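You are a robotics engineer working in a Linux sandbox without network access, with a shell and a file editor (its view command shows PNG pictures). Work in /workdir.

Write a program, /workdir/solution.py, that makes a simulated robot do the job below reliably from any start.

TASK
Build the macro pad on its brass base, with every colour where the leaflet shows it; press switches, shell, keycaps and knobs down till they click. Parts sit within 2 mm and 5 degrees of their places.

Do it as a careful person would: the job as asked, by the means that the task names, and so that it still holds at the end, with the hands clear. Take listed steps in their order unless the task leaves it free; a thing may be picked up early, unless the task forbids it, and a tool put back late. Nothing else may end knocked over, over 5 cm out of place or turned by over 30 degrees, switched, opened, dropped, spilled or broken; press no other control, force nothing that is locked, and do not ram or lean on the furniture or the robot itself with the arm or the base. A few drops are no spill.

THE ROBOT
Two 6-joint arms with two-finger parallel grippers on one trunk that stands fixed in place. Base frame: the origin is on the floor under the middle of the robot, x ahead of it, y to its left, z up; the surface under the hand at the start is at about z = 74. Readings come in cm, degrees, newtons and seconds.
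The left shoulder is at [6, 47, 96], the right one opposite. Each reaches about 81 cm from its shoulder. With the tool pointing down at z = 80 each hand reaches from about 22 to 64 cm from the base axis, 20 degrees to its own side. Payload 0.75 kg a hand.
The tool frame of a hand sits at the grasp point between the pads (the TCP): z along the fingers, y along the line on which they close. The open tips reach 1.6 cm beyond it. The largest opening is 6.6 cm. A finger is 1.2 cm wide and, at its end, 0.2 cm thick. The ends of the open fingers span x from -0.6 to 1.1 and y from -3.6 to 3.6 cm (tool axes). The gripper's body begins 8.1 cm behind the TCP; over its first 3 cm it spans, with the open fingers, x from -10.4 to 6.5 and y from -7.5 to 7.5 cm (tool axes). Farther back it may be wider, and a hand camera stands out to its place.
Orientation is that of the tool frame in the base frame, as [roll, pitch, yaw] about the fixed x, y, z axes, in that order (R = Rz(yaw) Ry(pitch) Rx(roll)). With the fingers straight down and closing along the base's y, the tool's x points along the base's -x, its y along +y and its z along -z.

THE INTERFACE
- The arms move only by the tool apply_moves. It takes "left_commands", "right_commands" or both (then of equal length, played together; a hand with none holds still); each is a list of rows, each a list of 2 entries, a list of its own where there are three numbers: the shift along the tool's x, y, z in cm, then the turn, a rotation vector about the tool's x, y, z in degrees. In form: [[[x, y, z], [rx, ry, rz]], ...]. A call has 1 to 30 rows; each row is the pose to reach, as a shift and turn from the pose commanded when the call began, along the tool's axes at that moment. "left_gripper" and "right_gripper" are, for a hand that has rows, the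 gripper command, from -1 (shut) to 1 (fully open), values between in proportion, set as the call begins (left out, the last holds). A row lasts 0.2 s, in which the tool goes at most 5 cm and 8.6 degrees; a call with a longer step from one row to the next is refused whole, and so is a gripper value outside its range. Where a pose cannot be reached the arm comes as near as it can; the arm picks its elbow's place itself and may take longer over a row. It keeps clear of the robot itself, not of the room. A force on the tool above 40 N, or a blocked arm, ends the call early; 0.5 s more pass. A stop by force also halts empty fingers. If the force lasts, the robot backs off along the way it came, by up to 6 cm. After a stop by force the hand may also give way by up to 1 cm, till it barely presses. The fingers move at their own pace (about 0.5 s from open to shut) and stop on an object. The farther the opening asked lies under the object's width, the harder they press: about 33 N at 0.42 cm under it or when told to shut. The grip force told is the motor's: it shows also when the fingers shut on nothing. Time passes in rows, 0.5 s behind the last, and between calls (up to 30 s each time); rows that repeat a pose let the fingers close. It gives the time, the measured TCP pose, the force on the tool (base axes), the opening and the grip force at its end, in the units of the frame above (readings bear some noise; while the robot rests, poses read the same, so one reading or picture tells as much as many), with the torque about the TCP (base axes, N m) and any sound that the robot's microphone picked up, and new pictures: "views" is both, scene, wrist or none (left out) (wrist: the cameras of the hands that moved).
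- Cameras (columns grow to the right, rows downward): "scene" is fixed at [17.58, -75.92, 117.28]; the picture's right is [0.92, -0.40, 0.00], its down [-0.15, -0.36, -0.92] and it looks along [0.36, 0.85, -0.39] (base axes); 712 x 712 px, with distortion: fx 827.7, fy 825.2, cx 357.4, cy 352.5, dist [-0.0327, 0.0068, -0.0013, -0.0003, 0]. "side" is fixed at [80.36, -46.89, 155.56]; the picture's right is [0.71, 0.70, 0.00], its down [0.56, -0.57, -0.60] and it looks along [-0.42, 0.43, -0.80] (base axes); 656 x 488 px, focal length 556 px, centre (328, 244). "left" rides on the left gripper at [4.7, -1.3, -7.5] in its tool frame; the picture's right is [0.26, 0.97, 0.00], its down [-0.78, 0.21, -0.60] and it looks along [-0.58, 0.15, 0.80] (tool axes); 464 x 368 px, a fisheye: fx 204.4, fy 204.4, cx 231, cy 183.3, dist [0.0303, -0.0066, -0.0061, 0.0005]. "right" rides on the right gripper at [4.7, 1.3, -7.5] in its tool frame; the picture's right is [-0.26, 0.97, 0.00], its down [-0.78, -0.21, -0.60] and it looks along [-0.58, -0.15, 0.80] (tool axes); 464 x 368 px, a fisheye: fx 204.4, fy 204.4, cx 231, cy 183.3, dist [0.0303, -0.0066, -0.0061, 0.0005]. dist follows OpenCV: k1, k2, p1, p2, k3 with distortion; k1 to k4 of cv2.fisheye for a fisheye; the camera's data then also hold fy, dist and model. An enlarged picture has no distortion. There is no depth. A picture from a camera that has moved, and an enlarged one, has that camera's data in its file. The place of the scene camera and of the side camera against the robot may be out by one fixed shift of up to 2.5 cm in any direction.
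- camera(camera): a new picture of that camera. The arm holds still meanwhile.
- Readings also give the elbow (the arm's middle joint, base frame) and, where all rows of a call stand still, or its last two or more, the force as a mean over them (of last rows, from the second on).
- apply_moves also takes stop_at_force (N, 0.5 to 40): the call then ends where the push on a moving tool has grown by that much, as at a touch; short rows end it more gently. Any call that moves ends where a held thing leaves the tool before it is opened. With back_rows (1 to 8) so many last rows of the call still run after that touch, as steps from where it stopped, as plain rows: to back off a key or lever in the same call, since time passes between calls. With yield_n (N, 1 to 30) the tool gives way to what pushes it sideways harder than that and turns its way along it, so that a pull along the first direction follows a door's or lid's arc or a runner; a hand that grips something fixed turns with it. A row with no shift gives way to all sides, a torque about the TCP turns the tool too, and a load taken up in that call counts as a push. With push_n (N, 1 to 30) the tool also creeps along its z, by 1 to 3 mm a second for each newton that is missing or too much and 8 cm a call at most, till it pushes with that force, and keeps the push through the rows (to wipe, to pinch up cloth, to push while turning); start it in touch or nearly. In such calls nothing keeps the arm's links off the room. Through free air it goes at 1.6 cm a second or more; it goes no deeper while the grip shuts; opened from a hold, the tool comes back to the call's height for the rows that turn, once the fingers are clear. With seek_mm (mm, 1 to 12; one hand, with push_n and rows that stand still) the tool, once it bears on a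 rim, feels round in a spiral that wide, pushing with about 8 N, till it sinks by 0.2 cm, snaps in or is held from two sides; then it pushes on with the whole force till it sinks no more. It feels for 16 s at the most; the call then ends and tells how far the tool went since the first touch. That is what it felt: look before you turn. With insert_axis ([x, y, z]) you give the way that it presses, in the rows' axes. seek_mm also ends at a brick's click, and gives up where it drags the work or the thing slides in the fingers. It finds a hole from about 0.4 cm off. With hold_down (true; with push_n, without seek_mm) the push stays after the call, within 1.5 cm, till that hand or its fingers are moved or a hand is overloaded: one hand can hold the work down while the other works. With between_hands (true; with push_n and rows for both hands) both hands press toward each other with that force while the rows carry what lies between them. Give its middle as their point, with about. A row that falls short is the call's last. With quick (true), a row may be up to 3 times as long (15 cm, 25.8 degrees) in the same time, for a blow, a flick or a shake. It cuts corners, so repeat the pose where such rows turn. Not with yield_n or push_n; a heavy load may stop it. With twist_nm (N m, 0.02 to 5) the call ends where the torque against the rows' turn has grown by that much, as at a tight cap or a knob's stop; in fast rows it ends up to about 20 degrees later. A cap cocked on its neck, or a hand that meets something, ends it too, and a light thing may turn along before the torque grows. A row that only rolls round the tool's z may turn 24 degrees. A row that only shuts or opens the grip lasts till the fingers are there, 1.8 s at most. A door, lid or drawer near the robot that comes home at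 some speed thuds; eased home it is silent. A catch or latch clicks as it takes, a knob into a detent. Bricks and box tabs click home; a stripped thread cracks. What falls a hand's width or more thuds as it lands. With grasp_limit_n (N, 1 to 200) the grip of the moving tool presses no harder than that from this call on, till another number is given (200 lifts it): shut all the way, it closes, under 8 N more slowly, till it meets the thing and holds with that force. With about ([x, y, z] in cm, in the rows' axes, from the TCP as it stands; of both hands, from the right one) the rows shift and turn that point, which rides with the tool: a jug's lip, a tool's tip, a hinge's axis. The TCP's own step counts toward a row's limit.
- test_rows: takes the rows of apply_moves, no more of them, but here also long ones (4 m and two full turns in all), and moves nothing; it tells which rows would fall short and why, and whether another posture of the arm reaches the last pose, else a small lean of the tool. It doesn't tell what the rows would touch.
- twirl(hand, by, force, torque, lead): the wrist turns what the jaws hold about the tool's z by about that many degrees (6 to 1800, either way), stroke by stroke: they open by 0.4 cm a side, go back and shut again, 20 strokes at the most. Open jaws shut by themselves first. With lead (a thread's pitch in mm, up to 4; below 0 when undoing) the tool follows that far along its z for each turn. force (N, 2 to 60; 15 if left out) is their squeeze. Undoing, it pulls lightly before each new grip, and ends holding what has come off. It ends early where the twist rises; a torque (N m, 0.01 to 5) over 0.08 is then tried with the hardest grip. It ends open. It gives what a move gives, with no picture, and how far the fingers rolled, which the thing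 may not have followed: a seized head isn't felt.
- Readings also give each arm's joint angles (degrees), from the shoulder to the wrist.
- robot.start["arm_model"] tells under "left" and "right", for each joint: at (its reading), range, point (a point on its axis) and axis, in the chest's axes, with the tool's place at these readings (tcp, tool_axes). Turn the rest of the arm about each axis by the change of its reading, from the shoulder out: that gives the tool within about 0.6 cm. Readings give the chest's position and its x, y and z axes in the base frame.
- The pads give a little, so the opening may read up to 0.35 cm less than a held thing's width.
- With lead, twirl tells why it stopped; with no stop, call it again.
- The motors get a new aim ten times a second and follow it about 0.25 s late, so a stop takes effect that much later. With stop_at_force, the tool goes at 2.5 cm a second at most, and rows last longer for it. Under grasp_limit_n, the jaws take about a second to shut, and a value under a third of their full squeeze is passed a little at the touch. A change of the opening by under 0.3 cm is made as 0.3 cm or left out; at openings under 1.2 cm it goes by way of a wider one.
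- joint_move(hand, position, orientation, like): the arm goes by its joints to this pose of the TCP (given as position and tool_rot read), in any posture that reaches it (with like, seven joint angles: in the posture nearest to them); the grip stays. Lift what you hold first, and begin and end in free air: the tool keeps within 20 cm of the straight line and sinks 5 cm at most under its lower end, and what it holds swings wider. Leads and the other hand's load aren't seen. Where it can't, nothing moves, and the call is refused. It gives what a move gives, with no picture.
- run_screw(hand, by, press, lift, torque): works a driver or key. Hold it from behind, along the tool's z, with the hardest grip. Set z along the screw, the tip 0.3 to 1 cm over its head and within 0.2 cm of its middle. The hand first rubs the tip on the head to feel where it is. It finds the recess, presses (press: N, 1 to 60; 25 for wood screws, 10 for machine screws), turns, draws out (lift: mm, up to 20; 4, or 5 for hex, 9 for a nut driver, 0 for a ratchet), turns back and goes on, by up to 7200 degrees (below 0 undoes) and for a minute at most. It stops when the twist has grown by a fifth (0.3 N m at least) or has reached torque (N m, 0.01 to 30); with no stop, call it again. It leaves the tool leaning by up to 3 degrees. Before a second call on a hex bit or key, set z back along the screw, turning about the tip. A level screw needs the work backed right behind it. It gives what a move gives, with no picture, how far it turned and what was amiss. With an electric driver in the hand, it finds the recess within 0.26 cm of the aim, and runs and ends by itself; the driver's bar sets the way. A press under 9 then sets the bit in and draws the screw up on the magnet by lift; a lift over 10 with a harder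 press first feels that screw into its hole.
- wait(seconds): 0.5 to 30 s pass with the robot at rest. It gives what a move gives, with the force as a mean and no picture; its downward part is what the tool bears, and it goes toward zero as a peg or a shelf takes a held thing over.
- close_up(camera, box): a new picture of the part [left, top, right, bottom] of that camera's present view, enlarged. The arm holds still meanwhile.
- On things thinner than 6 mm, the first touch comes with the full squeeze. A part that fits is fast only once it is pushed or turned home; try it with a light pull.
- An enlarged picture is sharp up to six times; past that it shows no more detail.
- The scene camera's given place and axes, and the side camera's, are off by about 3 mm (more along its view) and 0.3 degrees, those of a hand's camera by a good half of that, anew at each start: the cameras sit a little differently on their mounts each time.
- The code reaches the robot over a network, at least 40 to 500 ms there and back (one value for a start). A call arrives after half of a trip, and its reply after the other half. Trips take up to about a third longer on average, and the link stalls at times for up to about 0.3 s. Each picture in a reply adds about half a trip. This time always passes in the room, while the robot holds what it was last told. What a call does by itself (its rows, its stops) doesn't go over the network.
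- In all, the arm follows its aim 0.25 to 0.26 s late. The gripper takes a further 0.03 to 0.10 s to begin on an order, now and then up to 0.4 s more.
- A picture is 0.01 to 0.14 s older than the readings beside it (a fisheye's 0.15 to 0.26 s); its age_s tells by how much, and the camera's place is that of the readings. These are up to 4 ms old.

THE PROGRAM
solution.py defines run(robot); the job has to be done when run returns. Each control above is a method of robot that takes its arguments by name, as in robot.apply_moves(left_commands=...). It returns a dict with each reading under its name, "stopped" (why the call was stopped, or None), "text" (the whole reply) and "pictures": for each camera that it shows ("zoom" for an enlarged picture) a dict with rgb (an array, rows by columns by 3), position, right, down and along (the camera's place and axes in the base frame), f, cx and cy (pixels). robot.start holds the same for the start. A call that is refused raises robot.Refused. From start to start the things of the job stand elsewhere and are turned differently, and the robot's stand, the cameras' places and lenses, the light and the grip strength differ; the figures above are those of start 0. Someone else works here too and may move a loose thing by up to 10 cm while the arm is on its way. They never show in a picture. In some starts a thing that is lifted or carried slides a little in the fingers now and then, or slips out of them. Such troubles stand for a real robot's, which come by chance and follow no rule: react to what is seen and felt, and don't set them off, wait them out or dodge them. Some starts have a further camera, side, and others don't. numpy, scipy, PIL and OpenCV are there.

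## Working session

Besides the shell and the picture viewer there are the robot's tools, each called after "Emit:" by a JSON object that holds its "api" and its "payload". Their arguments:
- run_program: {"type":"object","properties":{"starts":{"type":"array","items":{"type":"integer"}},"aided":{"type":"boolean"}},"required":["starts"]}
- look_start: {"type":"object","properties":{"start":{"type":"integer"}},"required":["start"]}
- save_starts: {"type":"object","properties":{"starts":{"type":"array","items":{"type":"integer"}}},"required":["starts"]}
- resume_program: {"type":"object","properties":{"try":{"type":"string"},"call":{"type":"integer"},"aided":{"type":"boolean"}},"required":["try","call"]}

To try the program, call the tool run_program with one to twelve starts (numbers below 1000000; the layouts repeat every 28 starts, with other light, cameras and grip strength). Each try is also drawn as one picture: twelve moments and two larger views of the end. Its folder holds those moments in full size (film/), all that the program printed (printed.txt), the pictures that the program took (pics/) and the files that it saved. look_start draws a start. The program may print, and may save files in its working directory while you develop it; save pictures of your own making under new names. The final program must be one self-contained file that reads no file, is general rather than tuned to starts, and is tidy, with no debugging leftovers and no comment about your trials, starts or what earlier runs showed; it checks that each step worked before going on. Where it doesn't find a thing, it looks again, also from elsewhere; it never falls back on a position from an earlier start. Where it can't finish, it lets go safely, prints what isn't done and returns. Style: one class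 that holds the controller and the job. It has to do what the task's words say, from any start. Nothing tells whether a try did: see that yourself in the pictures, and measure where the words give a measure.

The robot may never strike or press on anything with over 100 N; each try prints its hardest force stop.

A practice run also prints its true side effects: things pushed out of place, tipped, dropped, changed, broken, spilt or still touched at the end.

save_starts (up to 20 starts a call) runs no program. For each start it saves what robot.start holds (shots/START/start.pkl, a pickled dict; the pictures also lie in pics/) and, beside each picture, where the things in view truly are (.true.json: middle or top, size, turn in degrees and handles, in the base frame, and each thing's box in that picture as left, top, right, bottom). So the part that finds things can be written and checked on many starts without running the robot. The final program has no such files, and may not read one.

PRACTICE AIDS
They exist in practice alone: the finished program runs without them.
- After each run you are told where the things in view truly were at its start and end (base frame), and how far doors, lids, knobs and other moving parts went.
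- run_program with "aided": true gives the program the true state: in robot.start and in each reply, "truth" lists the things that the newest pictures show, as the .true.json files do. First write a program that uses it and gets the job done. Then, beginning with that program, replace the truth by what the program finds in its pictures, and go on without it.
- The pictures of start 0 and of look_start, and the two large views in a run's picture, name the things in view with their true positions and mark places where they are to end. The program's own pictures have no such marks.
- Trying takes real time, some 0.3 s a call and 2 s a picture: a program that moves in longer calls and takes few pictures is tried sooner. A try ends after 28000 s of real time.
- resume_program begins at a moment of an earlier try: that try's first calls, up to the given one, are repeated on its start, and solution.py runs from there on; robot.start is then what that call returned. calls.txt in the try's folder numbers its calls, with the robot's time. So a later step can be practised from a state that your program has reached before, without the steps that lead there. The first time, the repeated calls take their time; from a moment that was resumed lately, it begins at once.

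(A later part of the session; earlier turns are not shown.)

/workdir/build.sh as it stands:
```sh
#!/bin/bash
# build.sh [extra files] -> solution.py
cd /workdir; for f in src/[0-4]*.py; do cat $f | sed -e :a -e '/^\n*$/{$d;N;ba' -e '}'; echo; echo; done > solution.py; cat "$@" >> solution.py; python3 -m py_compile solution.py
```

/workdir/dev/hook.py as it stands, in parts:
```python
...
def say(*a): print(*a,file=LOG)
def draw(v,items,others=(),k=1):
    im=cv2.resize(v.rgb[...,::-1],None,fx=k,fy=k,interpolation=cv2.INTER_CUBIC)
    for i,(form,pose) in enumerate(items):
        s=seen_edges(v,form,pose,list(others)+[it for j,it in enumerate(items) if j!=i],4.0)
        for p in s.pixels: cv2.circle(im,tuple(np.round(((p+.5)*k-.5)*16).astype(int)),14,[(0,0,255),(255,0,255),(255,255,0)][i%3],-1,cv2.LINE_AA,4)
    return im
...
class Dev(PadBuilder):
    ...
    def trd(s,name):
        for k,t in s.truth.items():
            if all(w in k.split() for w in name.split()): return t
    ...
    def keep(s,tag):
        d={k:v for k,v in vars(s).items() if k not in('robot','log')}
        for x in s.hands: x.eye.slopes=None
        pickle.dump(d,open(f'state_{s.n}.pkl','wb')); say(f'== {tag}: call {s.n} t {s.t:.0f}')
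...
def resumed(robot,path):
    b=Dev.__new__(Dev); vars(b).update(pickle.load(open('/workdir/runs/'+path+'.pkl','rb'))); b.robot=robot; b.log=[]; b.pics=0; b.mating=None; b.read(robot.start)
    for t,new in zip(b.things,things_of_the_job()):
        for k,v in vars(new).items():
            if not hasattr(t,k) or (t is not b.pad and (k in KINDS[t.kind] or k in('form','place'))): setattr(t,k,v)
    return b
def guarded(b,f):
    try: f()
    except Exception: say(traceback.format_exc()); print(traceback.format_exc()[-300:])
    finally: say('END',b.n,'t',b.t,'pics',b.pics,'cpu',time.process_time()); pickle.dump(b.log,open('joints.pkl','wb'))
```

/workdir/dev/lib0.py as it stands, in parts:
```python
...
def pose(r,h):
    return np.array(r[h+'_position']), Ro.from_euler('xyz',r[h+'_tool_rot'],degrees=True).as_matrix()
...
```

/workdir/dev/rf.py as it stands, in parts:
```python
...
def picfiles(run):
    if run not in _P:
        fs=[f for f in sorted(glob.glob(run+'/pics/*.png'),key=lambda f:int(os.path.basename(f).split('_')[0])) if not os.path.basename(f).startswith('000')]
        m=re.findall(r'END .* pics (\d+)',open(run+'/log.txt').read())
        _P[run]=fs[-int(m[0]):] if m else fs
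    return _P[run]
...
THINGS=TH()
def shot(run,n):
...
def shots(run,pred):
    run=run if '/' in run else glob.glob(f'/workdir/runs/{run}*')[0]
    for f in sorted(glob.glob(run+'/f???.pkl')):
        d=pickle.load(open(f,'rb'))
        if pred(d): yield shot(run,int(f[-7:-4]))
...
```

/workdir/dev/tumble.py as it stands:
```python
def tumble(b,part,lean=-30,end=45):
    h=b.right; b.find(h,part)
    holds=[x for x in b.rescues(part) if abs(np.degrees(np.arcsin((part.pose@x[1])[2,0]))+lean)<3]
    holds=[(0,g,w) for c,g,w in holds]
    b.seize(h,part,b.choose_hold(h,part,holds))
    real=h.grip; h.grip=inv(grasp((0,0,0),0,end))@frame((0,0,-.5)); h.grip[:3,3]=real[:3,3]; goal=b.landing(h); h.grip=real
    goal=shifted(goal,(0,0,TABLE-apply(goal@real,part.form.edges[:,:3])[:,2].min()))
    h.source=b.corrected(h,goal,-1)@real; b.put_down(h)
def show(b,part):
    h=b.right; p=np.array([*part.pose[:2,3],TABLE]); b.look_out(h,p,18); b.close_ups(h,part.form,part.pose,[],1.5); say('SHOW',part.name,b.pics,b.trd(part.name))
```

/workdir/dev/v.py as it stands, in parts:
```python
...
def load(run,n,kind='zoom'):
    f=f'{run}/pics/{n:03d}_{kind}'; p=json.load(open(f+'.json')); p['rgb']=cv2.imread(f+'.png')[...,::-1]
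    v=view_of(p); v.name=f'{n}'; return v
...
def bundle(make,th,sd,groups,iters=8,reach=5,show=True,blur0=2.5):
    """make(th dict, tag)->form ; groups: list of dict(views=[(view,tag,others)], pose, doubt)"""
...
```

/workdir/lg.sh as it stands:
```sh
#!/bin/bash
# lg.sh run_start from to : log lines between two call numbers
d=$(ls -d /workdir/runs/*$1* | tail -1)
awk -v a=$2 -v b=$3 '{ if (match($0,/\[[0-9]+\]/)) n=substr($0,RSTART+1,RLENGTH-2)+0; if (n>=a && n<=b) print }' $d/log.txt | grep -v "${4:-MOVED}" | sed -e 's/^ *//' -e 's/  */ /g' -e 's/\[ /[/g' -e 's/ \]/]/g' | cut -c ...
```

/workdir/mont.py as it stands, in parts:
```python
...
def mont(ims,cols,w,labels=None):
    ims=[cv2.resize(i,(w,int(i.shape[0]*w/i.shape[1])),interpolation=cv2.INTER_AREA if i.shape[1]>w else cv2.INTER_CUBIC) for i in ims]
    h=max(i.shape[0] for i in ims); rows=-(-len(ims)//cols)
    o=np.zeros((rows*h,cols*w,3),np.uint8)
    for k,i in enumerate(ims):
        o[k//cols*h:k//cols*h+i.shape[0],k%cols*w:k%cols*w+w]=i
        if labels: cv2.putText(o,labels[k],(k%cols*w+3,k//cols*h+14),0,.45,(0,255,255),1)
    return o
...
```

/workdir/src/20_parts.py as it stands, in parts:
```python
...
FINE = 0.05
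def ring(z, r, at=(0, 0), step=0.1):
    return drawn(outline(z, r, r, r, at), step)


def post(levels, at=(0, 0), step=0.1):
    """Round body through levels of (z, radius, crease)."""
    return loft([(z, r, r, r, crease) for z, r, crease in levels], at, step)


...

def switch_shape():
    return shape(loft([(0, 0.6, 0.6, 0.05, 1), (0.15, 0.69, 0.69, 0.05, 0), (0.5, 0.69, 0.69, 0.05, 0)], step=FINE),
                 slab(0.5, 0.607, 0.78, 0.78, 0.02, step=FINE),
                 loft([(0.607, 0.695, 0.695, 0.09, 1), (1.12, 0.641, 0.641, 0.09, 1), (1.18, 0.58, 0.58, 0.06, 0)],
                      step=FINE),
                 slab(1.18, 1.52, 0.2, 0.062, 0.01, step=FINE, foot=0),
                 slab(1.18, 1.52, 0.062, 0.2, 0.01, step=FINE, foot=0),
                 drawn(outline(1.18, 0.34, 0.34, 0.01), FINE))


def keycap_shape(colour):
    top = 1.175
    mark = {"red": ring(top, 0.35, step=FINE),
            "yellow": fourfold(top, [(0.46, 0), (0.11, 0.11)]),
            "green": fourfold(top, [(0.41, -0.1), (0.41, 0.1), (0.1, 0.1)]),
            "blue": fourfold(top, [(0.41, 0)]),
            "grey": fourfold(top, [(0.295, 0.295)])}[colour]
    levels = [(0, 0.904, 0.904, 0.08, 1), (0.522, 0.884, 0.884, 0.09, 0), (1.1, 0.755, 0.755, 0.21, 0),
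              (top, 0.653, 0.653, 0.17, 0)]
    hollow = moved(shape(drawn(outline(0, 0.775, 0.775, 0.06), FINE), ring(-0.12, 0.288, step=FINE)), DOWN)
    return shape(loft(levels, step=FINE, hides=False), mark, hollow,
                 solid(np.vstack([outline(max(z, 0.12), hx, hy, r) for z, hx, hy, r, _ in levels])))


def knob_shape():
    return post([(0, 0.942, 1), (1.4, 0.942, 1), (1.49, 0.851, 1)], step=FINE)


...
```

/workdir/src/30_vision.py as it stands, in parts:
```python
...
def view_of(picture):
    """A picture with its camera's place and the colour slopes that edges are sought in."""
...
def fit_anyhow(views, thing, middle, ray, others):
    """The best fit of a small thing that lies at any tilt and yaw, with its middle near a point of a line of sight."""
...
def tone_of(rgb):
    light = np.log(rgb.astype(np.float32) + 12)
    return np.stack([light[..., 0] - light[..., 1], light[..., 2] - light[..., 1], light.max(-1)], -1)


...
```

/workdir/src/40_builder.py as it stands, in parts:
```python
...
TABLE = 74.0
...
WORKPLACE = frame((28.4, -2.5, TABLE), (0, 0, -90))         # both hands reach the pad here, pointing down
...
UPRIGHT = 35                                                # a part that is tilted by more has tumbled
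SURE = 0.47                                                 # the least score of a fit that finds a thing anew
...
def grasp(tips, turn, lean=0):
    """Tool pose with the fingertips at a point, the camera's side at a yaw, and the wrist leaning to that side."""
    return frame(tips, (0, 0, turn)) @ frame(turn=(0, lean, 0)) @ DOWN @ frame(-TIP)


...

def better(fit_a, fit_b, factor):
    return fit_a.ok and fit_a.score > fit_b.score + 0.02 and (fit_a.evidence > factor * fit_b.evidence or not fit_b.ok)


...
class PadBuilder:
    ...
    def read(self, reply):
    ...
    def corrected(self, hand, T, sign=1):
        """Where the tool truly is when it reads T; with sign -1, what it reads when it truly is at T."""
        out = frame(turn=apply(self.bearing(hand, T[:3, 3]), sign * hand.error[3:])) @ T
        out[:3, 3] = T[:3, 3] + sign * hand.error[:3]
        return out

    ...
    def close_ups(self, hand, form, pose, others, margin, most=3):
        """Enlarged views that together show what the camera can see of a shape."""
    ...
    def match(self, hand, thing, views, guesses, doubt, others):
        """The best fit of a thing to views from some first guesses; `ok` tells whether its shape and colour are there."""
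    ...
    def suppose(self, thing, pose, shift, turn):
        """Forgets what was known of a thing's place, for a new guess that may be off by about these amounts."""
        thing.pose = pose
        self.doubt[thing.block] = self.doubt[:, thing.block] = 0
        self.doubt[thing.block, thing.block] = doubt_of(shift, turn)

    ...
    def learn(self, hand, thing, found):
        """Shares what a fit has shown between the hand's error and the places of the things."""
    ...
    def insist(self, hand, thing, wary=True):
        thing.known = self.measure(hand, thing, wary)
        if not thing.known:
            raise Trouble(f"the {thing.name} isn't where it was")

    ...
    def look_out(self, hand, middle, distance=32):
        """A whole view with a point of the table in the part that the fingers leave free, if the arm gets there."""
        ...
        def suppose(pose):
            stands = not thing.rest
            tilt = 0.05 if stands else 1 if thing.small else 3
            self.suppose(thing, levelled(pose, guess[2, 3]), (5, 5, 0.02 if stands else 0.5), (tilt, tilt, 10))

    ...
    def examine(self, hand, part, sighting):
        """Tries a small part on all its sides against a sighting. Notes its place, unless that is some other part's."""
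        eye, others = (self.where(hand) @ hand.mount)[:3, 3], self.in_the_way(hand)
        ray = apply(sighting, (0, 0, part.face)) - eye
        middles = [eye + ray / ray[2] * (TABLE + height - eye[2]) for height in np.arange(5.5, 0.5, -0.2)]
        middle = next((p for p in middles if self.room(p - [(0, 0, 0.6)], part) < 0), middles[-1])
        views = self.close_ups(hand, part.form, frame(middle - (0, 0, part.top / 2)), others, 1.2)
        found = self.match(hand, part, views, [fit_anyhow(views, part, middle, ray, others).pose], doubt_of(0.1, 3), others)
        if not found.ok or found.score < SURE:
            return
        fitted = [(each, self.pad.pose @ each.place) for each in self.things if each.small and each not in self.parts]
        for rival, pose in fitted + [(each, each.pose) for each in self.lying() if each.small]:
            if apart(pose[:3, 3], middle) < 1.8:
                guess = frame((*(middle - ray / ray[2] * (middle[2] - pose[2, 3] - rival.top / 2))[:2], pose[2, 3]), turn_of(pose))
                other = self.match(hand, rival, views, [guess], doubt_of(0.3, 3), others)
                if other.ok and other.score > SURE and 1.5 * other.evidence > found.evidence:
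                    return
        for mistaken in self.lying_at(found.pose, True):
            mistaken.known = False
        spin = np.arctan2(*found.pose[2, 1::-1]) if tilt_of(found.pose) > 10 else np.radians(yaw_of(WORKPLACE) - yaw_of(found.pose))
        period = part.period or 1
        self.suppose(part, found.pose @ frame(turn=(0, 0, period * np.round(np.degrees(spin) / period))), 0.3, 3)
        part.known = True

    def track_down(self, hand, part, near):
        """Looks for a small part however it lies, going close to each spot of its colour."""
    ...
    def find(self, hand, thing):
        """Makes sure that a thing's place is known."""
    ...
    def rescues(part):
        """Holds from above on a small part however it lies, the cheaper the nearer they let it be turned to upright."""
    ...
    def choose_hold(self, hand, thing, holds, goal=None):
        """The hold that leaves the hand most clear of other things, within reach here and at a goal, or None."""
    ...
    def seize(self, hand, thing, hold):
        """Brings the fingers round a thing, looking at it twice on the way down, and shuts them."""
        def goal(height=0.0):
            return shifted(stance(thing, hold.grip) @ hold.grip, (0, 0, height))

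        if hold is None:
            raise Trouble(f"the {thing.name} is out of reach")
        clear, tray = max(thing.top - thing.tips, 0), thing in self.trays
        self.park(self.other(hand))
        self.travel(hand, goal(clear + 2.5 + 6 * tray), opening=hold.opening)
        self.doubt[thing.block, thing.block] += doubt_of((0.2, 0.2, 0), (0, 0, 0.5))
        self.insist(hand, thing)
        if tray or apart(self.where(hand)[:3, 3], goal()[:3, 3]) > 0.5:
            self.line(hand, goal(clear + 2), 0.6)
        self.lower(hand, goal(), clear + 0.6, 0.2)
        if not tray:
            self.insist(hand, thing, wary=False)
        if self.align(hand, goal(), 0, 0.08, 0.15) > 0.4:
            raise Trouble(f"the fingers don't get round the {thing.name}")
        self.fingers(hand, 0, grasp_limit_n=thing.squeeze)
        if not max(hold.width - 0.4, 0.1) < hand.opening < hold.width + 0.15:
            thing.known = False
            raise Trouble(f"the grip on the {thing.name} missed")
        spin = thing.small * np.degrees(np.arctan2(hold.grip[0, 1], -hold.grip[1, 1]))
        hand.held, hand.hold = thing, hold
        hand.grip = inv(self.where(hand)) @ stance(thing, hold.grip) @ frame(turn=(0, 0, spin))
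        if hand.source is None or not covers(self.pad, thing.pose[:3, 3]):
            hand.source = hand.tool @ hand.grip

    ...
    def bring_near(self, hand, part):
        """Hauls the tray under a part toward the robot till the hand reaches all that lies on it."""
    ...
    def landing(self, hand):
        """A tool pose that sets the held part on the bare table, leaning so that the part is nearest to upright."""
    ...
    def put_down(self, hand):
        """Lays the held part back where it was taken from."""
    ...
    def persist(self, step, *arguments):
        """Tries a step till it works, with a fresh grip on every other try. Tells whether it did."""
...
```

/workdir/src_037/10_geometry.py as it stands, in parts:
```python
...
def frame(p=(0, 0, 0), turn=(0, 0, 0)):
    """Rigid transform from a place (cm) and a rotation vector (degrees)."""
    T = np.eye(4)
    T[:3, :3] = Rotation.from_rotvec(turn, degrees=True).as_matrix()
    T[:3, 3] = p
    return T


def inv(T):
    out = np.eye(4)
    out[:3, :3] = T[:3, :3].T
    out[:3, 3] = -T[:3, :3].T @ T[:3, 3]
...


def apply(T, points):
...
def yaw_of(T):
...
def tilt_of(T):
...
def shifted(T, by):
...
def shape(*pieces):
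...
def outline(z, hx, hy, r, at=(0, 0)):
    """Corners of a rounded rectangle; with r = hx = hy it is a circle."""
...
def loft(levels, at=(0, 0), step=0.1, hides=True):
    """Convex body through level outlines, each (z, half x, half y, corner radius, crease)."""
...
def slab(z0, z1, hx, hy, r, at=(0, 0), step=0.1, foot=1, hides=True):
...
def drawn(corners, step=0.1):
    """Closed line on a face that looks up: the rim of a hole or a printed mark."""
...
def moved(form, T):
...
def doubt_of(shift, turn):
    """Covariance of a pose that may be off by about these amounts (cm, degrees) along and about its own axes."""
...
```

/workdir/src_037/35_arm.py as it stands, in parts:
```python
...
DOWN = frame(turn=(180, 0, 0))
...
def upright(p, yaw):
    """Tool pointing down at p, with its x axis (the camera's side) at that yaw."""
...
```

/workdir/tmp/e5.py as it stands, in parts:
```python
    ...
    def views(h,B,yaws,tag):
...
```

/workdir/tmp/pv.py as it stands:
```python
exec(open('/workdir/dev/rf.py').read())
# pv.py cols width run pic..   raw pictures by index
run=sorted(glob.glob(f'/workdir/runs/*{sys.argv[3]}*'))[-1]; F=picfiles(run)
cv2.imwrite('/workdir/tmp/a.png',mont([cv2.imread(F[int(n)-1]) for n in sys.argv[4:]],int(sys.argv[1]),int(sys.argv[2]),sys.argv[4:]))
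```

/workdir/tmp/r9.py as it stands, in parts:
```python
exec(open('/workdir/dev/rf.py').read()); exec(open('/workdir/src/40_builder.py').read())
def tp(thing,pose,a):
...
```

```bash
cd /workdir; python3 - <<'E'
import re
p='src/40_builder.py'; s=open(p).read()
old=s[s.index("        found = self.match(hand, part, views, [fit_anyhow("):s.index("        if not found.ok or found.score < SURE:")]
new='''        guess = relabelled(part, fit_anyhow(views, part, middle, ray, others).pose)
        found = self.match(hand, part, views, [guess], doubt_of(0.2, 3), others)
'''
s=s.replace(old,new)
old=s[s.index("        spin = np.arctan2(*found.pose[2, 1::-1])"):s.index("        part.known = True\n\n    def track_down")]
s=s.replace(old,'''        self.suppose(part, found.pose, 5, 30)
        self.learn(hand, part, found)
''')
s=s.replace('''def better(fit_a''','''def relabelled(part, pose):
    """A pose in which a part looks the same, with its x axis uppermost, or along the pad's if it stands upright."""
    spin = np.degrees(np.arctan2(pose[2, 1], pose[2, 0])) if tilt_of(pose) > 10 else yaw_of(WORKPLACE) - yaw_of(pose)
    return pose @ frame(turn=(0, 0, part.period * np.round(spin / part.period) if part.period else spin))


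def better(fit_a''',1)
s=s.replace('''            self.insist(hand, thing, wary=False)
        if self.align''','''            self.insist(hand, thing, wary=tilt_of(thing.pose) > UPRIGHT)
        if self.align''')
open(p,'w').write(s)
E
cat > tmp/e2.py <<'E'
def run(robot):
    b=resumed(robot,'038_start202/state_875')
    def f():
        gold=b.parts[-2]
        b.persist(tumble,b,gold); show(b,gold); b.keep('tumbled')
        b.persist(b.pick,b.right,gold)
    guarded(b,f)
E
./build.sh dev/hook.py dev/tumble.py tmp/e2.py
```

```text
(no output)
```

Emit:
{"api": "resume_program", "payload": {"try": "038_start202", "call": 875, "aided": true}}

```text
start 202: the program ran to its end; ended at 1435 s after 58 calls; force stops 0; side effects: mp knob gold is still touched; picture: runs/040_start202/film.png
truly, at the start (base frame, cm): green pad board middle [59.9, 33.7, 76.4], turned -78.0 degrees; silver pad plate middle [68.1, 31.5, 75.4], turned -90.0 degrees; cream pad shell middle [51.9, 31.5, 76.0], turned -90.0 degrees; teal pad switch middle [61.5, -25.7, 75.8], turned -90.0 degrees; orange pad switch middle [61.5, -13.1, 75.8], turned -90.0 degrees; purple pad switch middle [61.5, -29.9, 75.8], turned -90.0 degrees; pink pad switch middle [61.5, -17.3, 75.8], turned -90.0 degrees; white pad switch middle [61.5, -21.5, 75.8], turned -90.0 degrees; red pad keycap middle [56.5, -17.1, 75.0], turned -90.0 degrees; yellow pad keycap middle [56.5, -30.3, 75.0], turned -90.0 degrees; green pad keycap middle [56.5, -21.5, 75.0], turned -90.0 degrees; blue pad keycap middle [56.5, -12.7, 75.0], turned -90.0 degrees; grey pad keycap middle [56.5, -25.9, 75.0], turned -90.0 degrees; gold pad knob middle [51.5, -25.0, 75.1], turned -90.0 degrees; silver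 pad knob middle [51.5, -18.0, 75.1], turned -90.0 degrees; black key parts tray middle [56.5, -21.5, 74.7], turned -90.0 degrees
truly, at the end (base frame, cm): green pad board middle [28.9, -2.3, 76.7], turned -87.0 degrees; silver pad plate middle [28.9, -2.2, 76.0], turned -87.0 degrees; cream pad shell middle [28.9, -2.3, 75.9], turned -88.0 degrees; orange pad switch middle [28.7, 2.3, 76.3], turned -87.0 degrees; purple pad switch middle [28.8, 0.4, 76.3], turned -87.0 degrees; pink pad switch middle [28.9, -1.6, 76.3], turned -87.0 degrees; white pad switch middle [29.0, -3.5, 76.3], turned -87.0 degrees; red pad keycap middle [28.6, 4.2, 77.3], turned -88.0 degrees; yellow pad keycap middle [28.7, 1.3, 77.8], turned 0.0 degrees; green pad keycap middle [49.0, -28.6, 75.0], turned -89.0 degrees; blue pad keycap middle [48.8, -19.8, 75.0], turned -89.0 degrees; grey pad keycap middle [49.0, -33.0, 75.0], turned -89.0 degrees; gold pad knob middle [32.4, -28.9, 77.0], turned -137.0 degrees; silver pad knob middle [43.9, -25.1, 75.1], turned -89.0 degrees; black key parts tray middle [48.9, -28.5, 74.7], turned -89.0 degrees; brass pad base middle [28.9, -2.3, 75.1], turned -87.0 degrees
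```

```bash
cd /workdir; ./lg.sh 040_start202 870 990 | cut -c1-170
```

```text
[875] > track_down right gold knob [35.25 -32.23 74.95]
[875] > look_out right [35.25 -32.23 74.]
[877] > look_out right [35.25 -32.1 74.]
[880] v234 examine gold knob [35.78 -32.13 75.6 -103.1 78.01 142.9] d [-0. -0. 0.01 0.02 0.02 -0.02] 0.63 e67 0.0s 
[880] > seize right gold knob hold [-0.3 0. 0.75 0. 61.83 0.] cost -0.25
[883] v235 measure gold knob [35.17 -31.89 75.42 102.64 -77.55 142.91] d [-0.61 0.24 -0.18 0.35 0.46 0.07] 0.68 e77 0.1s 
[883] v236 measure gold knob [35.17 -31.89 75.43 -102.96 77.82 142.92] d [0. -0. 0. -0.22 -0.29 -0.04] 0.67 e76 0.3s 
err [0.69 -1.35 1.59 261.98] tilt 90.9/90 hand [0.67 -0.98 0.43 -1.34 1.02 -2.04]
[887] lower 3 (np.float64(1.54), 0.2) [0.02 -0.02 1.58 0.21 -0.1 -0.09] [-0.1 0.9 1.1] 3.08
[888] v237 measure gold knob [35.58 -32.13 75.41 94.1 -81.61 135.25] d [-0.01 0.01 -0.08 -0.02 -0.03 -0.06] 0.70 e96 0.1s 
[888] v238 measure gold knob [35.58 -32.14 75.4 95.23 -81.25 136.21] d [0. -0. -0.01 -0.08 -0.11 -0.03] 0.69 e94 0.3s 
err [0.71 -1.34 1.56 266.96] tilt 90.9/90 hand [0.7 -0.99 0.47 -1.21 0.98 -2.]
[894] lower 6 (0, 0.08) [0. 0.07 0.09 0.3 -0.39 0.35] [0.2 0.4 1.3] 3.08
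grip 1.78 [-0.1 0. 0.9]
[895] > put_down right
[901] lower 4 (0.8, 0.05) [0.02 0.03 0.78 -0.19 -0.33 -0.02] [-0.6 1.1 0.1] 1.78
[906] lower 5 (0, 0.2) [-0.01 -0.01 0.08 0.45 -0.09 -0.49] [0. -2.8 11.6] 1.78
[906] > let_go right
[909] > look_out right [33.27 -30.34 74.]
SHOW gold knob 7 {'name': 'gold pad knob', 'centre': [32.2, -29.0, 74.7], 'size': [1.9, 1.9, 1.5], 'yaw': -138.0, 'tilt': 0, 'foot_top_z': [74.0, 75.5]}
== tumbled: call 914 t 1402
[914] > track_down right gold knob [33.27 -30.34 74.36]
[914] > look_out right [33.27 -30.34 74.]
[916] > look_out right [33.01 -29.95 74.]
[919] v239 examine gold knob [32.91 -30.03 74.52 -1.2 -0.6 -90.] d [0. -0. 0. -0.01 -0.08 0.] 0.74 e117 0.1s 
[919] > seize right gold knob hold [0. 0. 0.55 0. 0. 0.] cost -0.24
[922] v240 measure gold knob [32.83 -29.88 74.51 -1.35 -0.44 -90.] d [-0.08 0.14 -0.01 -0.14 0.17 -0.01] 0.72 e147 0.1s 
[922] v241 measure gold knob [32.83 -29.88 74.51 -1.38 -0.36 -90.] d [-0. -0. -0. -0.03 0.08 -0.] 0.72 e150 0.3s 
err [0.65 -0.88 0.52 47.94] tilt 1.2/0 hand [0.71 -1.01 0.48 -1.07 0.81 -2.06]
[926] lower 4 (np.float64(1.54), 0.2) [-0.05 0.06 1.54 -0.12 0.06 0.19] [0. 0.9 1.] 3.08
[927] v242 measure gold knob [32.85 -29.88 74.5 -1.24 -0.47 -90.06] d [-0. 0. -0.02 -0.12 0.05 -0.] 0.70 e168 0.1s 
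err [0.65 -0.88 0.52 47.93] tilt 1.3/0 hand [0.71 -1.01 0.49 -1.06 0.74 -2.07]
[930] lower 3 (0, 0.08) [-0.02 0.01 0.05 -0.13 0.11 -0.11] [-0.3 0.1 1.] 3.08
grip 1.78 [0. 1.6 1.7]
[933] v243 measure_grip gold knob [33.07 -29.93 76.82 -1.42 -1.32 -90.16] d [0.03 -0.09 0.08 -0.26 -0.92 0.02] 0.63 e143 0.1s 
END 933 t 1434.8 pics 13 cpu 15.358169341
```

```bash
cd /workdir; grep -n "^==" runs/037_start184/log.txt | head -8; cat > dev/tumble.py <<'E'
def tumble(b,part,lean=-30,end=45):
    h=b.right; b.find(h,part)
    holds=[x for x in b.rescues(part) if abs(np.degrees(np.arcsin((part.pose@x[1])[2,0]))+lean)<3]
    holds=[(-tilt_of(grasp((0,0,0),0,end)@inv(g))/200,g,w) for c,g,w in holds]
    b.seize(h,part,b.choose_hold(h,part,holds))
    real=h.grip; h.grip=inv(grasp((0,0,0),0,end))@frame((0,0,-.5)); h.grip[:3,3]=real[:3,3]; goal=b.landing(h); h.grip=real
    goal=shifted(goal,(0,0,TABLE-apply(goal@real,part.form.edges[:,:3])[:,2].min()))
    h.source=b.corrected(h,goal,-1)@real; b.put_down(h)
def show(b,part):
    h=b.right; p=np.array([*part.pose[:2,3],TABLE]); b.look_out(h,p,18); b.close_ups(h,part.form,part.pose,[],1.5); say('SHOW',part.name,b.pics,b.trd(part.name)); b.keep('shown')
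E
cat > tmp/e2.py <<'E'
def run(robot):
    b=resumed(robot,'037_start184/state_231')
    def f():
        gold=b.parts[-2]; teal=b.parts[0]; orange=b.parts[1]
        if not b.choose_hold(b.right,teal,b.holds(b.right,teal)): b.bring_near(b.right,teal)
        b.keep('near')
        tumble(b,gold); show(b,gold)
        tumble(b,gold); show(b,gold)
        tumble(b,teal); show(b,teal)
        tumble(b,teal); show(b,teal)
    guarded(b,f)
E
./build.sh dev/hook.py dev/tumble.py tmp/e2.py
```

```text
51:== assemble green board: call 47 t 58
108:== assemble silver plate: call 151 t 218
163:== assemble teal switch: call 231 t 328
251:== assemble teal switch: call 329 t 474
280:== assemble orange switch: call 364 t 522
317:== assemble purple switch: call 418 t 599
347:== assemble purple switch: call 463 t 670
370:== assemble purple switch: call 498 t 726
```

Emit:
{"api": "resume_program", "payload": {"try": "037_start184", "call": 231, "aided": true}}

```text
start 184: the program ran to its end; ended at 639 s after 173 calls; force stops 0; side effects: none; picture: runs/041_start184/film.png
truly, at the start (base frame, cm): green pad board middle [60.0, 31.5, 76.4], turned -90.0 degrees; silver pad plate middle [68.1, 31.5, 75.4], turned -90.0 degrees; cream pad shell middle [51.9, 31.5, 76.0], turned -90.0 degrees; teal pad switch middle [61.5, -25.7, 75.8], turned -90.0 degrees; orange pad switch middle [61.5, -13.1, 75.8], turned -90.0 degrees; purple pad switch middle [61.5, -29.9, 75.8], turned -90.0 degrees; pink pad switch middle [61.5, -17.3, 75.8], turned -90.0 degrees; white pad switch middle [61.5, -21.5, 75.8], turned -90.0 degrees; red pad keycap middle [56.5, -17.1, 75.0], turned -90.0 degrees; yellow pad keycap middle [56.5, -30.3, 75.0], turned -90.0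 degrees; green pad keycap middle [56.5, -21.5, 75.0], turned -90.0 degrees; blue pad keycap middle [56.5, -12.7, 75.0], turned -90.0 degrees; grey pad keycap middle [56.5, -25.9, 75.0], turned -90.0 degrees; gold pad knob middle [51.5, -25.0, 75.1], turned -90.0 degrees; silver pad knob middle [51.5, -18.0, 75.1], turned -90.0 degrees; brass pad base middle [54.0, 5.0, 75.1], turned -90.0 degrees
truly, at the end (base frame, cm): green pad board middle [28.3, -2.8, 76.7], turned -88.0 degrees; silver pad plate middle [28.3, -2.8, 76.0], turned -88.0 degrees; cream pad shell middle [43.6, 32.2, 76.0], turned -89.0 degrees; teal pad switch middle [36.1, -33.3, 74.9], turned 101.0 degrees; orange pad switch middle [53.9, -19.8, 75.8], turned -89.0 degrees; purple pad switch middle [54.3, -36.5, 75.8], turned -89.0 degrees; pink pad switch middle [54.0, -24.0, 75.8], turned -89.0 degrees; white pad switch middle [54.1, -28.2, 75.8], turned -89.0 degrees; red pad keycap middle [49.1, -24.0, 75.0], turned -89.0 degrees; yellow pad keycap middle [49.3, -37.0, 75.0], turned -89.0 degrees; green pad keycap middle [49.1, -28.3, 75.0], turned -89.0 degrees; blue pad keycap middle [49.2, -19.6, 75.0], turned -89.0 degrees; grey pad keycap middle [49.2, -32.7, 75.0], turned -89.0 degrees; gold pad knob middle [34.2, -28.2, 74.7], turned -158.0 degrees; silver pad knob middle [44.2, -25.0, 75.1], turned -89.0 degrees; black key parts tray middle [49.1, -28.3, 74.7], turned -89.0 degrees
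```

```bash
cd /workdir; grep -E "SHOW|==|TROUBLE|examine|NO|grip|END" runs/041_start184/log.txt | cut -c1-190
```

```text
        grip 0.25 [-0.7  0.1  5.8]
== near: call 265 t 370
    grip 1.81 [ 0.9 -0.6  0.4]
SHOW gold knob 21 {'name': 'gold pad knob', 'centre': [34.6, -30.6, 75.0], 'size': [1.9, 1.9, 1.5], 'yaw': -108.0, 'tilt': 90, 'foot_top_z': [73.6, 76.3]}
== shown: call 298 t 433
  [303] v83 examine gold knob [  35.35  -31.2    74.98 -121.81   41.16  161.33] d [ 0.   -0.   -0.   -0.   -0.01 -0.  ] 0.68 e73 0.1s 
    grip 1.77 [1.5 0.2 1.5]
SHOW gold knob 28 {'name': 'gold pad knob', 'centre': [34.2, -28.2, 74.7], 'size': [1.9, 1.9, 1.5], 'yaw': -158.0, 'tilt': 180, 'foot_top_z': [74.0, 75.5]}
== shown: call 333 t 502
    grip 1.48 [-3.2 -0.7  0.8]
SHOW teal switch 32 {'name': 'teal pad switch', 'centre': [35.6, -33.0, 74.8], 'size': [1.6, 1.6, 1.8], 'yaw': 99.0, 'tilt': 105, 'foot_top_z': [73.8, 75.7]}
== shown: call 367 t 564
  [372] v91 examine teal switch [  35.25  -33.88   74.51   12.75 -139.56   93.02] d [ 0.    0.   -0.    0.05 -0.06 -0.01] 0.63 e95 0.1s 
    grip 1.48 [-1.1 -1.1 -0.6]
SHOW teal switch 39 {'name': 'teal pad switch', 'centre': [36.1, -33.3, 74.9], 'size': [1.6, 1.6, 1.8], 'yaw': 101.0, 'tilt': 180, 'foot_top_z': [74.0, 75.8]}
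== shown: call 404 t 639
END 404 t 638.6 pics 39 cpu 27.098332695
```

```bash
cd /workdir; python3 -W ignore tmp/pv.py 3 430 041 28 32 33 34 35 39
```

```text
(no output)
```

View /workdir/tmp/a.png

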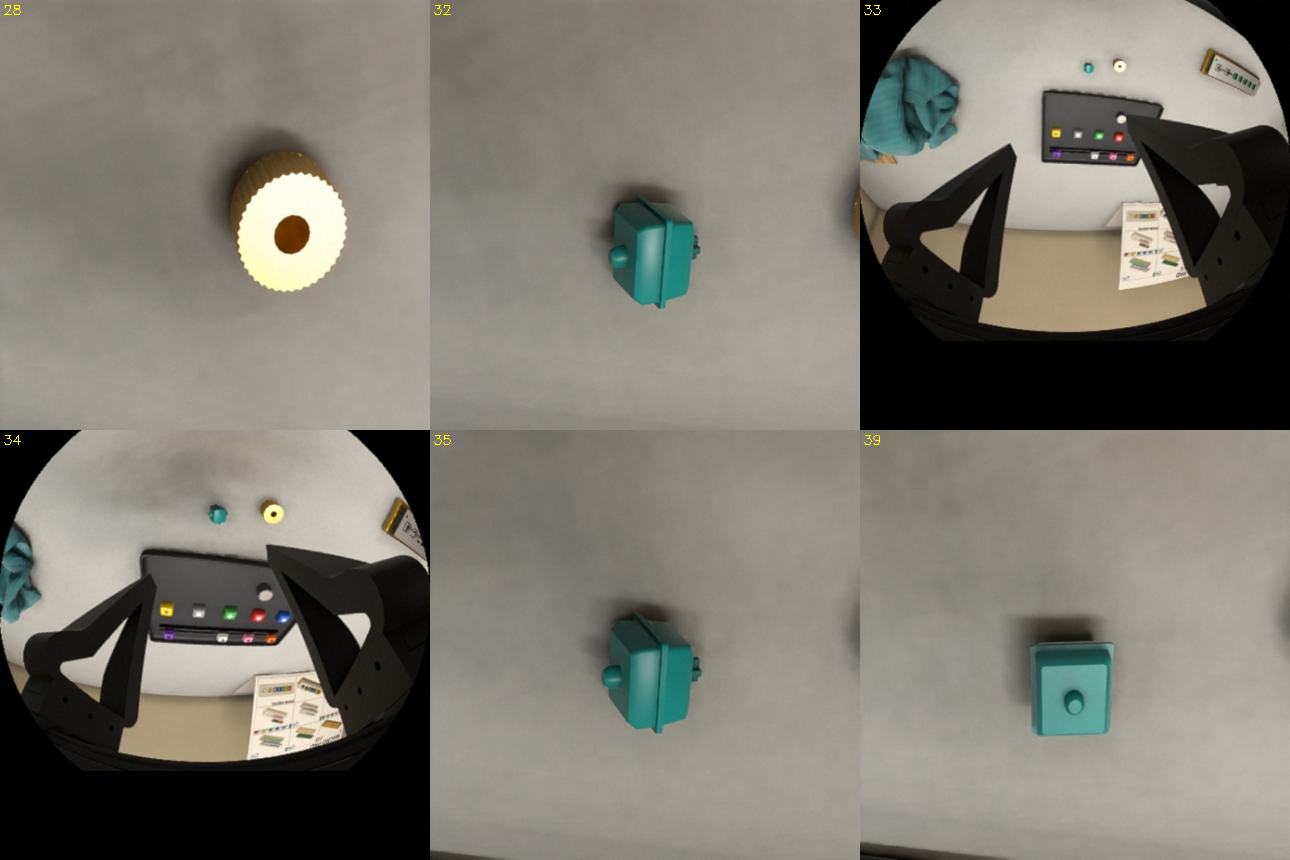

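```bash
cd /workdir; cat > tmp/k3.py <<'E'
exec(open('/workdir/dev/rf.py').read())
run='/workdir/runs/041_start184'; F=picfiles(run)
def pic(i):
    f=F[i-1][:-4]; p=json.load(open(f+'.json')); p['rgb']=cv2.imread(f+'.png')[...,::-1]; return view_of(p)
def centre(v,z,hue):
    t=tone_of(v.rgb); m=(t[...,0]<-.3) if hue else (t[...,1]<-.3)
    m[:,:100]=m[:,400:]=0; y,x=np.nonzero(m); r=v.T[:3,:3]@np.r_[(np.array([x.mean(),y.mean()])-v.c)/v.f,1]
    return v.T[:3,3]+r/r[2]*(z-v.T[2,3]),r
if __name__=='__main__':
  T=THINGS['teal switch']; base=switch_shape()
  def make(th,tag): return shape(base,post([(-th['a'],th['r0'],1),(-th['b'],th['r1'],0),(0,th['r1'],1)],step=FINE))
  th=dict(a=.3,r0=.12,b=.2,r1=.19); T.form=make(th,0); G=[]; ims=[]
  for i in (32,35,39):
    v=pic(i); m,r=centre(v,74.8,1); f=fit_anyhow([v],T,m,r,[]); print(i,f.score,f.evidence,tilt_of(f.pose),apply(f.pose,(0,0,.7)))
    G.append(dict(views=[(v,0,[])],pose=f.pose,doubt=doubt_of(.3,3)))
  for n in (92,94):
    d=shot(run,n); G.append(dict(views=[(d.views[0],0,d.others)],pose=d.found.pose,doubt=doubt_of(.3,3)))
  th=bundle(make,th,dict(a=.05,r0=.05,b=.05,r1=.05),G)
  for g in G: ims.append(draw(g['views'][0][0],[(make(th,0),g['pose'])],k=3,crop=10))
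  K=THINGS['gold knob']; kb=knob_shape()
  def make(th,tag): return shape(kb,moved(ring(0,th['r'],step=FINE),DOWN))
  th=dict(r=.31); v=pic(28); m,r=centre(v,74.8,0); K.form=make(th,0); f=fit_anyhow([v],K,m,r,[]); print(f.score,f.evidence,tilt_of(f.pose))
  G=[dict(views=[(v,0,[])],pose=f.pose,doubt=doubt_of(.3,3))]; th=bundle(make,th,dict(r=.05),G); ims.append(draw(v,[(make(th,0),G[0]['pose'])],k=3,crop=10))
  cv2.imwrite('/workdir/tmp/a.png',mont(ims,3,400,['']*6))
E
python3 -W ignore tmp/k3.py
```

```text
32 0.6363709640880427 100.45645066289113 102.92818916415331 [ 35.65 -32.87  74.65]
35 0.6303252340416002 103.06813842527367 102.99306314502748 [ 35.64 -32.92  74.61]
39 0.6496805121424553 118.70511210630926 177.10605231771206 [ 36.07 -33.3   74.89]
{'a': (0.3, 0.002), 'r0': (0.112, 0.003), 'b': (0.192, 0.009), 'r1': (0.18, 0.002)}
scores [0.59 0.58 0.58 0.54 0.55]
0.6800059462710667 77.83107627506307 177.73265847535586
{'r': (0.302, 0.003)}
scores [0.65]
```

View /workdir/tmp/a.png

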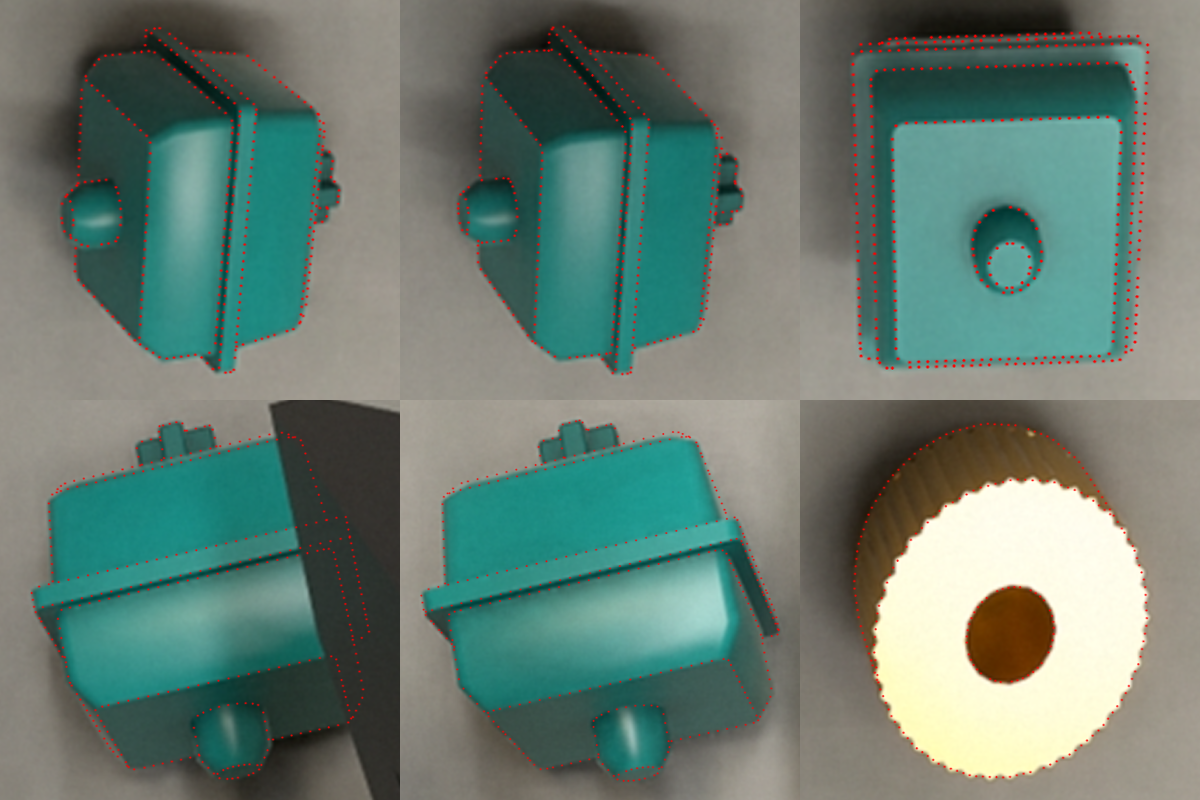

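```bash
cd /workdir; cat > tmp/k4.py <<'E'
__name__='x'
exec(open('/workdir/tmp/k3.py').read())
T=THINGS['teal switch']
def make(t,tag):
    return shape(post([(-0.3,0.112,1),(-0.19,0.18,0),(0,0.18,1)],step=FINE),
        loft([(0,t['h0'],t['h0'],0.05,1),(t['z1'],t['h1'],t['h1'],0.05,0),(t['f0'],t['h1'],t['h1'],0.05,0)],step=FINE),
        slab(t['f0'],t['f1'],0.78,0.78,0.02,step=FINE),
        loft([(t['f1'],t['h2'],t['h2'],0.09,1),(t['z3'],t['h3'],t['h3'],t['r3'],1),(t['z4'],t['h4'],t['h4'],0.06,0)],step=FINE),
        slab(t['z4'],t['z5'],t['a'],t['b'],0.01,step=FINE,foot=0),slab(t['z4'],t['z5'],t['b'],t['a'],0.01,step=FINE,foot=0),
        drawn(outline(t['z4'],t['w'],t['w'],0.01),FINE))
th=dict(h0=.6,z1=.15,h1=.69,f0=.5,f1=.607,h2=.695,z3=1.12,h3=.641,r3=.09,z4=1.18,h4=.58,z5=1.52,a=.2,b=.062,w=.34)
T.form=make(th,0); G=[]
for i in (32,35,39):
    v=pic(i); m,r=centre(v,74.8,1); f=fit_anyhow([v],T,m,r,[]); G.append(dict(views=[(v,0,[])],pose=f.pose,doubt=doubt_of(.3,3)))
for n in (92,94):
    d=shot(run,n); G.append(dict(views=[(d.views[0],0,d.others)],pose=d.found.pose,doubt=doubt_of(.3,3)))
for r in ('037_start183','037_start189','037_start209'):
    k=0
    for d in shots(r,lambda d:'switch' in d['name'] and d['found'].score>.5 and d['ctx'] in('measure_grip','measure')):
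        k+=1
        if k%6==0: G.append(dict(views=[(d.views[0],0,d.others)],pose=d.found.pose,doubt=doubt_of(.3,3)))
print(len(G))
th=bundle(make,th,{k:.03 for k in th},G,iters=10)
ims=[draw(g['views'][0][0],[(make(th,0),g['pose'])],g['views'][0][2],k=3,crop=10) for g in G[3:11]]
cv2.imwrite('/workdir/tmp/a.png',mont(ims,4,330,['']*8))
E
python3 -W ignore tmp/k4.py
```

```text
15
{'h0': (0.6, 0.002), 'z1': (0.216, 0.005), 'h1': (0.692, 0.001), 'f0': (0.502, 0.002), 'f1': (0.611, 0.002), 'h2': (0.697, 0.0), 'z3': (1.125, 0.002), 'h3': (0.643, 0.001), 'r3': (0.113, 0.003), 'z4': (1.179, 0.003), 'h4': (0.528, 0.005), 'z5': (1.523, 0.003), 'a': (0.194, 0.001), 'b': (0.056, 0.001), 'w': (0.331, 0.0)}
scores [0.61 0.61 0.57 0.61 0.59 0.49 0.5  0.58 0.58 0.44 0.57 0.55 0.5  0.51 0.51]
```

View /workdir/tmp/a.png

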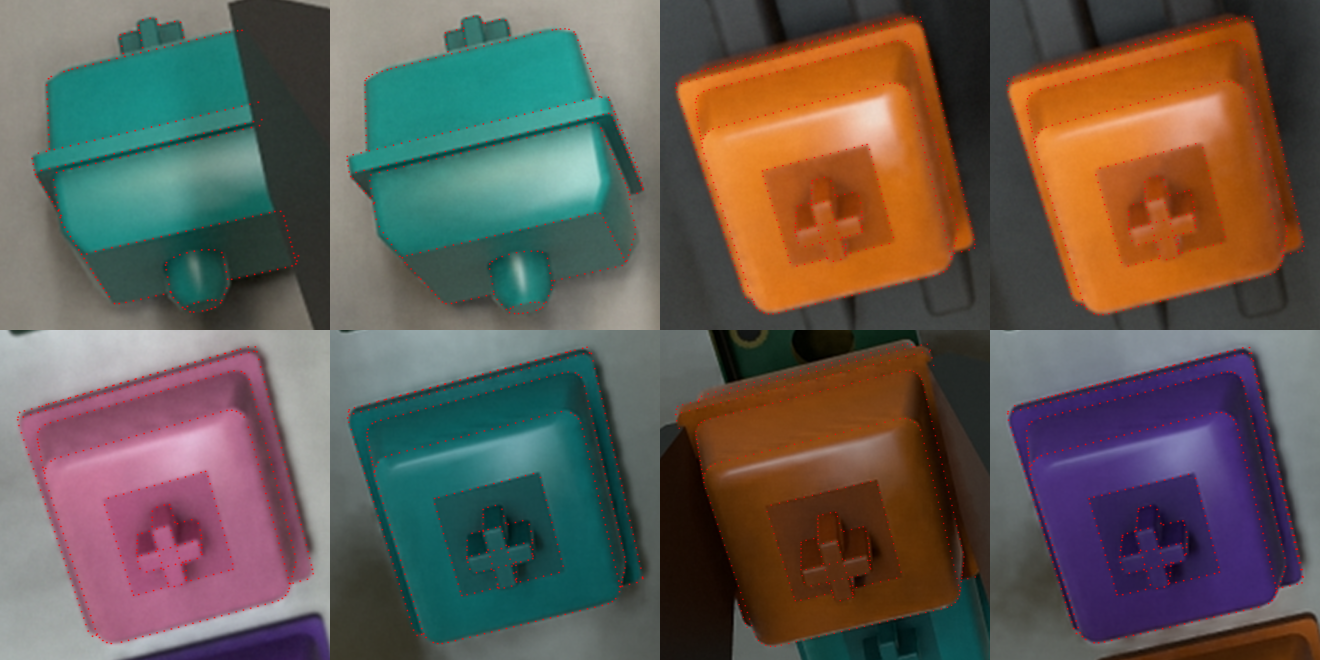

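```bash
cd /workdir; python3 - <<'E'
p='src/20_parts.py'; s=open(p).read()
old=s[s.index("def switch_shape():"):s.index("def keycap_shape")]
new='''def switch_shape():
    return shape(post([(-0.3, 0.112, 1), (-0.19, 0.18, 0), (0, 0.18, 1)], step=FINE),
                 loft([(0, 0.6, 0.6, 0.05, 1), (0.2, 0.69, 0.69, 0.05, 0), (0.5, 0.69, 0.69, 0.05, 0)], step=FINE),
                 slab(0.5, 0.61, 0.78, 0.78, 0.02, step=FINE),
                 loft([(0.61, 0.697, 0.697, 0.09, 1), (1.125, 0.643, 0.643, 0.11, 1), (1.18, 0.53, 0.53, 0.06, 0)],
                      step=FINE),
                 slab(1.18, 1.52, 0.194, 0.056, 0.01, step=FINE, foot=0),
                 slab(1.18, 1.52, 0.056, 0.194, 0.01, step=FINE, foot=0),
                 drawn(outline(1.18, 0.331, 0.331, 0.01), FINE))


'''
s=s.replace(old,new)
s=s.replace('''    return post([(0, 0.942, 1), (1.4, 0.942, 1), (1.49, 0.851, 1)], step=FINE)''','''    return shape(post([(0, 0.942, 1), (1.4, 0.942, 1), (1.49, 0.851, 1)], step=FINE),
                 moved(ring(0, 0.302, step=FINE), DOWN))''')
open(p,'w').write(s)
E
cat > tmp/e2.py <<'E'
def run(robot):
    b=resumed(robot,'041_start184/state_404')
    def f():
        while b.parts and b.persist(b.assemble,b.parts[0]): pass
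    guarded(b,f)
E
./build.sh dev/hook.py dev/tumble.py tmp/e2.py
```

```text
(no output)
```

Emit:
{"api": "resume_program", "payload": {"try": "041_start184", "call": 404, "aided": true}}

```text
start 184: the program ran to its end; ended at 2156 s after 945 calls; force stops 0; side effects: none; picture: runs/042_start184/film.png
truly, at the start (base frame, cm): green pad board middle [60.0, 31.5, 76.4], turned -90.0 degrees; silver pad plate middle [68.1, 31.5, 75.4], turned -90.0 degrees; cream pad shell middle [51.9, 31.5, 76.0], turned -90.0 degrees; teal pad switch middle [61.5, -25.7, 75.8], turned -90.0 degrees; orange pad switch middle [61.5, -13.1, 75.8], turned -90.0 degrees; purple pad switch middle [61.5, -29.9, 75.8], turned -90.0 degrees; pink pad switch middle [61.5, -17.3, 75.8], turned -90.0 degrees; white pad switch middle [61.5, -21.5, 75.8], turned -90.0 degrees; red pad keycap middle [56.5, -17.1, 75.0], turned -90.0 degrees; yellow pad keycap middle [56.5, -30.3, 75.0], turned -90.0 degrees; green pad keycap middle [56.5, -21.5, 75.0], turned -90.0 degrees; blue pad keycap middle [56.5, -12.7, 75.0], turned -90.0 degrees; grey pad keycap middle [56.5, -25.9, 75.0], turned -90.0 degrees; gold pad knob middle [51.5, -25.0, 75.1], turned -90.0 degrees; silver pad knob middle [51.5, -18.0, 75.1], turned -90.0 degrees; brass pad base middle [54.0, 5.0, 75.1], turned -90.0 degrees
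truly, at the end (base frame, cm): green pad board middle [28.1, -3.7, 76.7], turned -88.0 degrees; silver pad plate middle [28.1, -3.7, 76.0], turned -88.0 degrees; cream pad shell middle [28.1, -3.7, 75.9], turned -88.0 degrees; teal pad switch middle [27.9, 2.7, 76.3], turned 3.0 degrees; orange pad switch middle [28.0, 0.8, 76.3], turned -88.0 degrees; purple pad switch middle [28.0, -1.1, 76.3], turned -88.0 degrees; pink pad switch middle [28.1, -3.0, 76.3], turned -88.0 degrees; white pad switch middle [28.2, -4.9, 76.3], turned -87.0 degrees; red pad keycap middle [27.9, 2.7, 77.3], turned 2.0 degrees; yellow pad keycap middle [28.0, 0.8, 77.3], turned -88.0 degrees; green pad keycap middle [28.0, -1.1, 77.3], turned -87.0 degrees; blue pad keycap middle [28.1, -3.0, 77.3], turned -88.0 degrees; grey pad keycap middle [28.2, -4.9, 77.3], turned -88.0 degrees; gold pad knob middle [28.3, -7.6, 77.6], turned -12.0 degrees; silver pad knob middle [28.4, -10.4, 77.6], turned -86.0 degrees; brass pad base middle [28.1, -3.7, 75.1], turned -88.0 degrees
Try 1: stopped in row 3 (right hand): the held thing left the tool; the commanded pose is now the measured one.
Try 1: the red keycap doesn't go down.
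Try 2: the brass base isn't where it was.
Try 3: the red keycap isn't where it was.
Try 1: stopped in row 9 (right hand): the held thing left the tool; the commanded pose is now the measured one.
```

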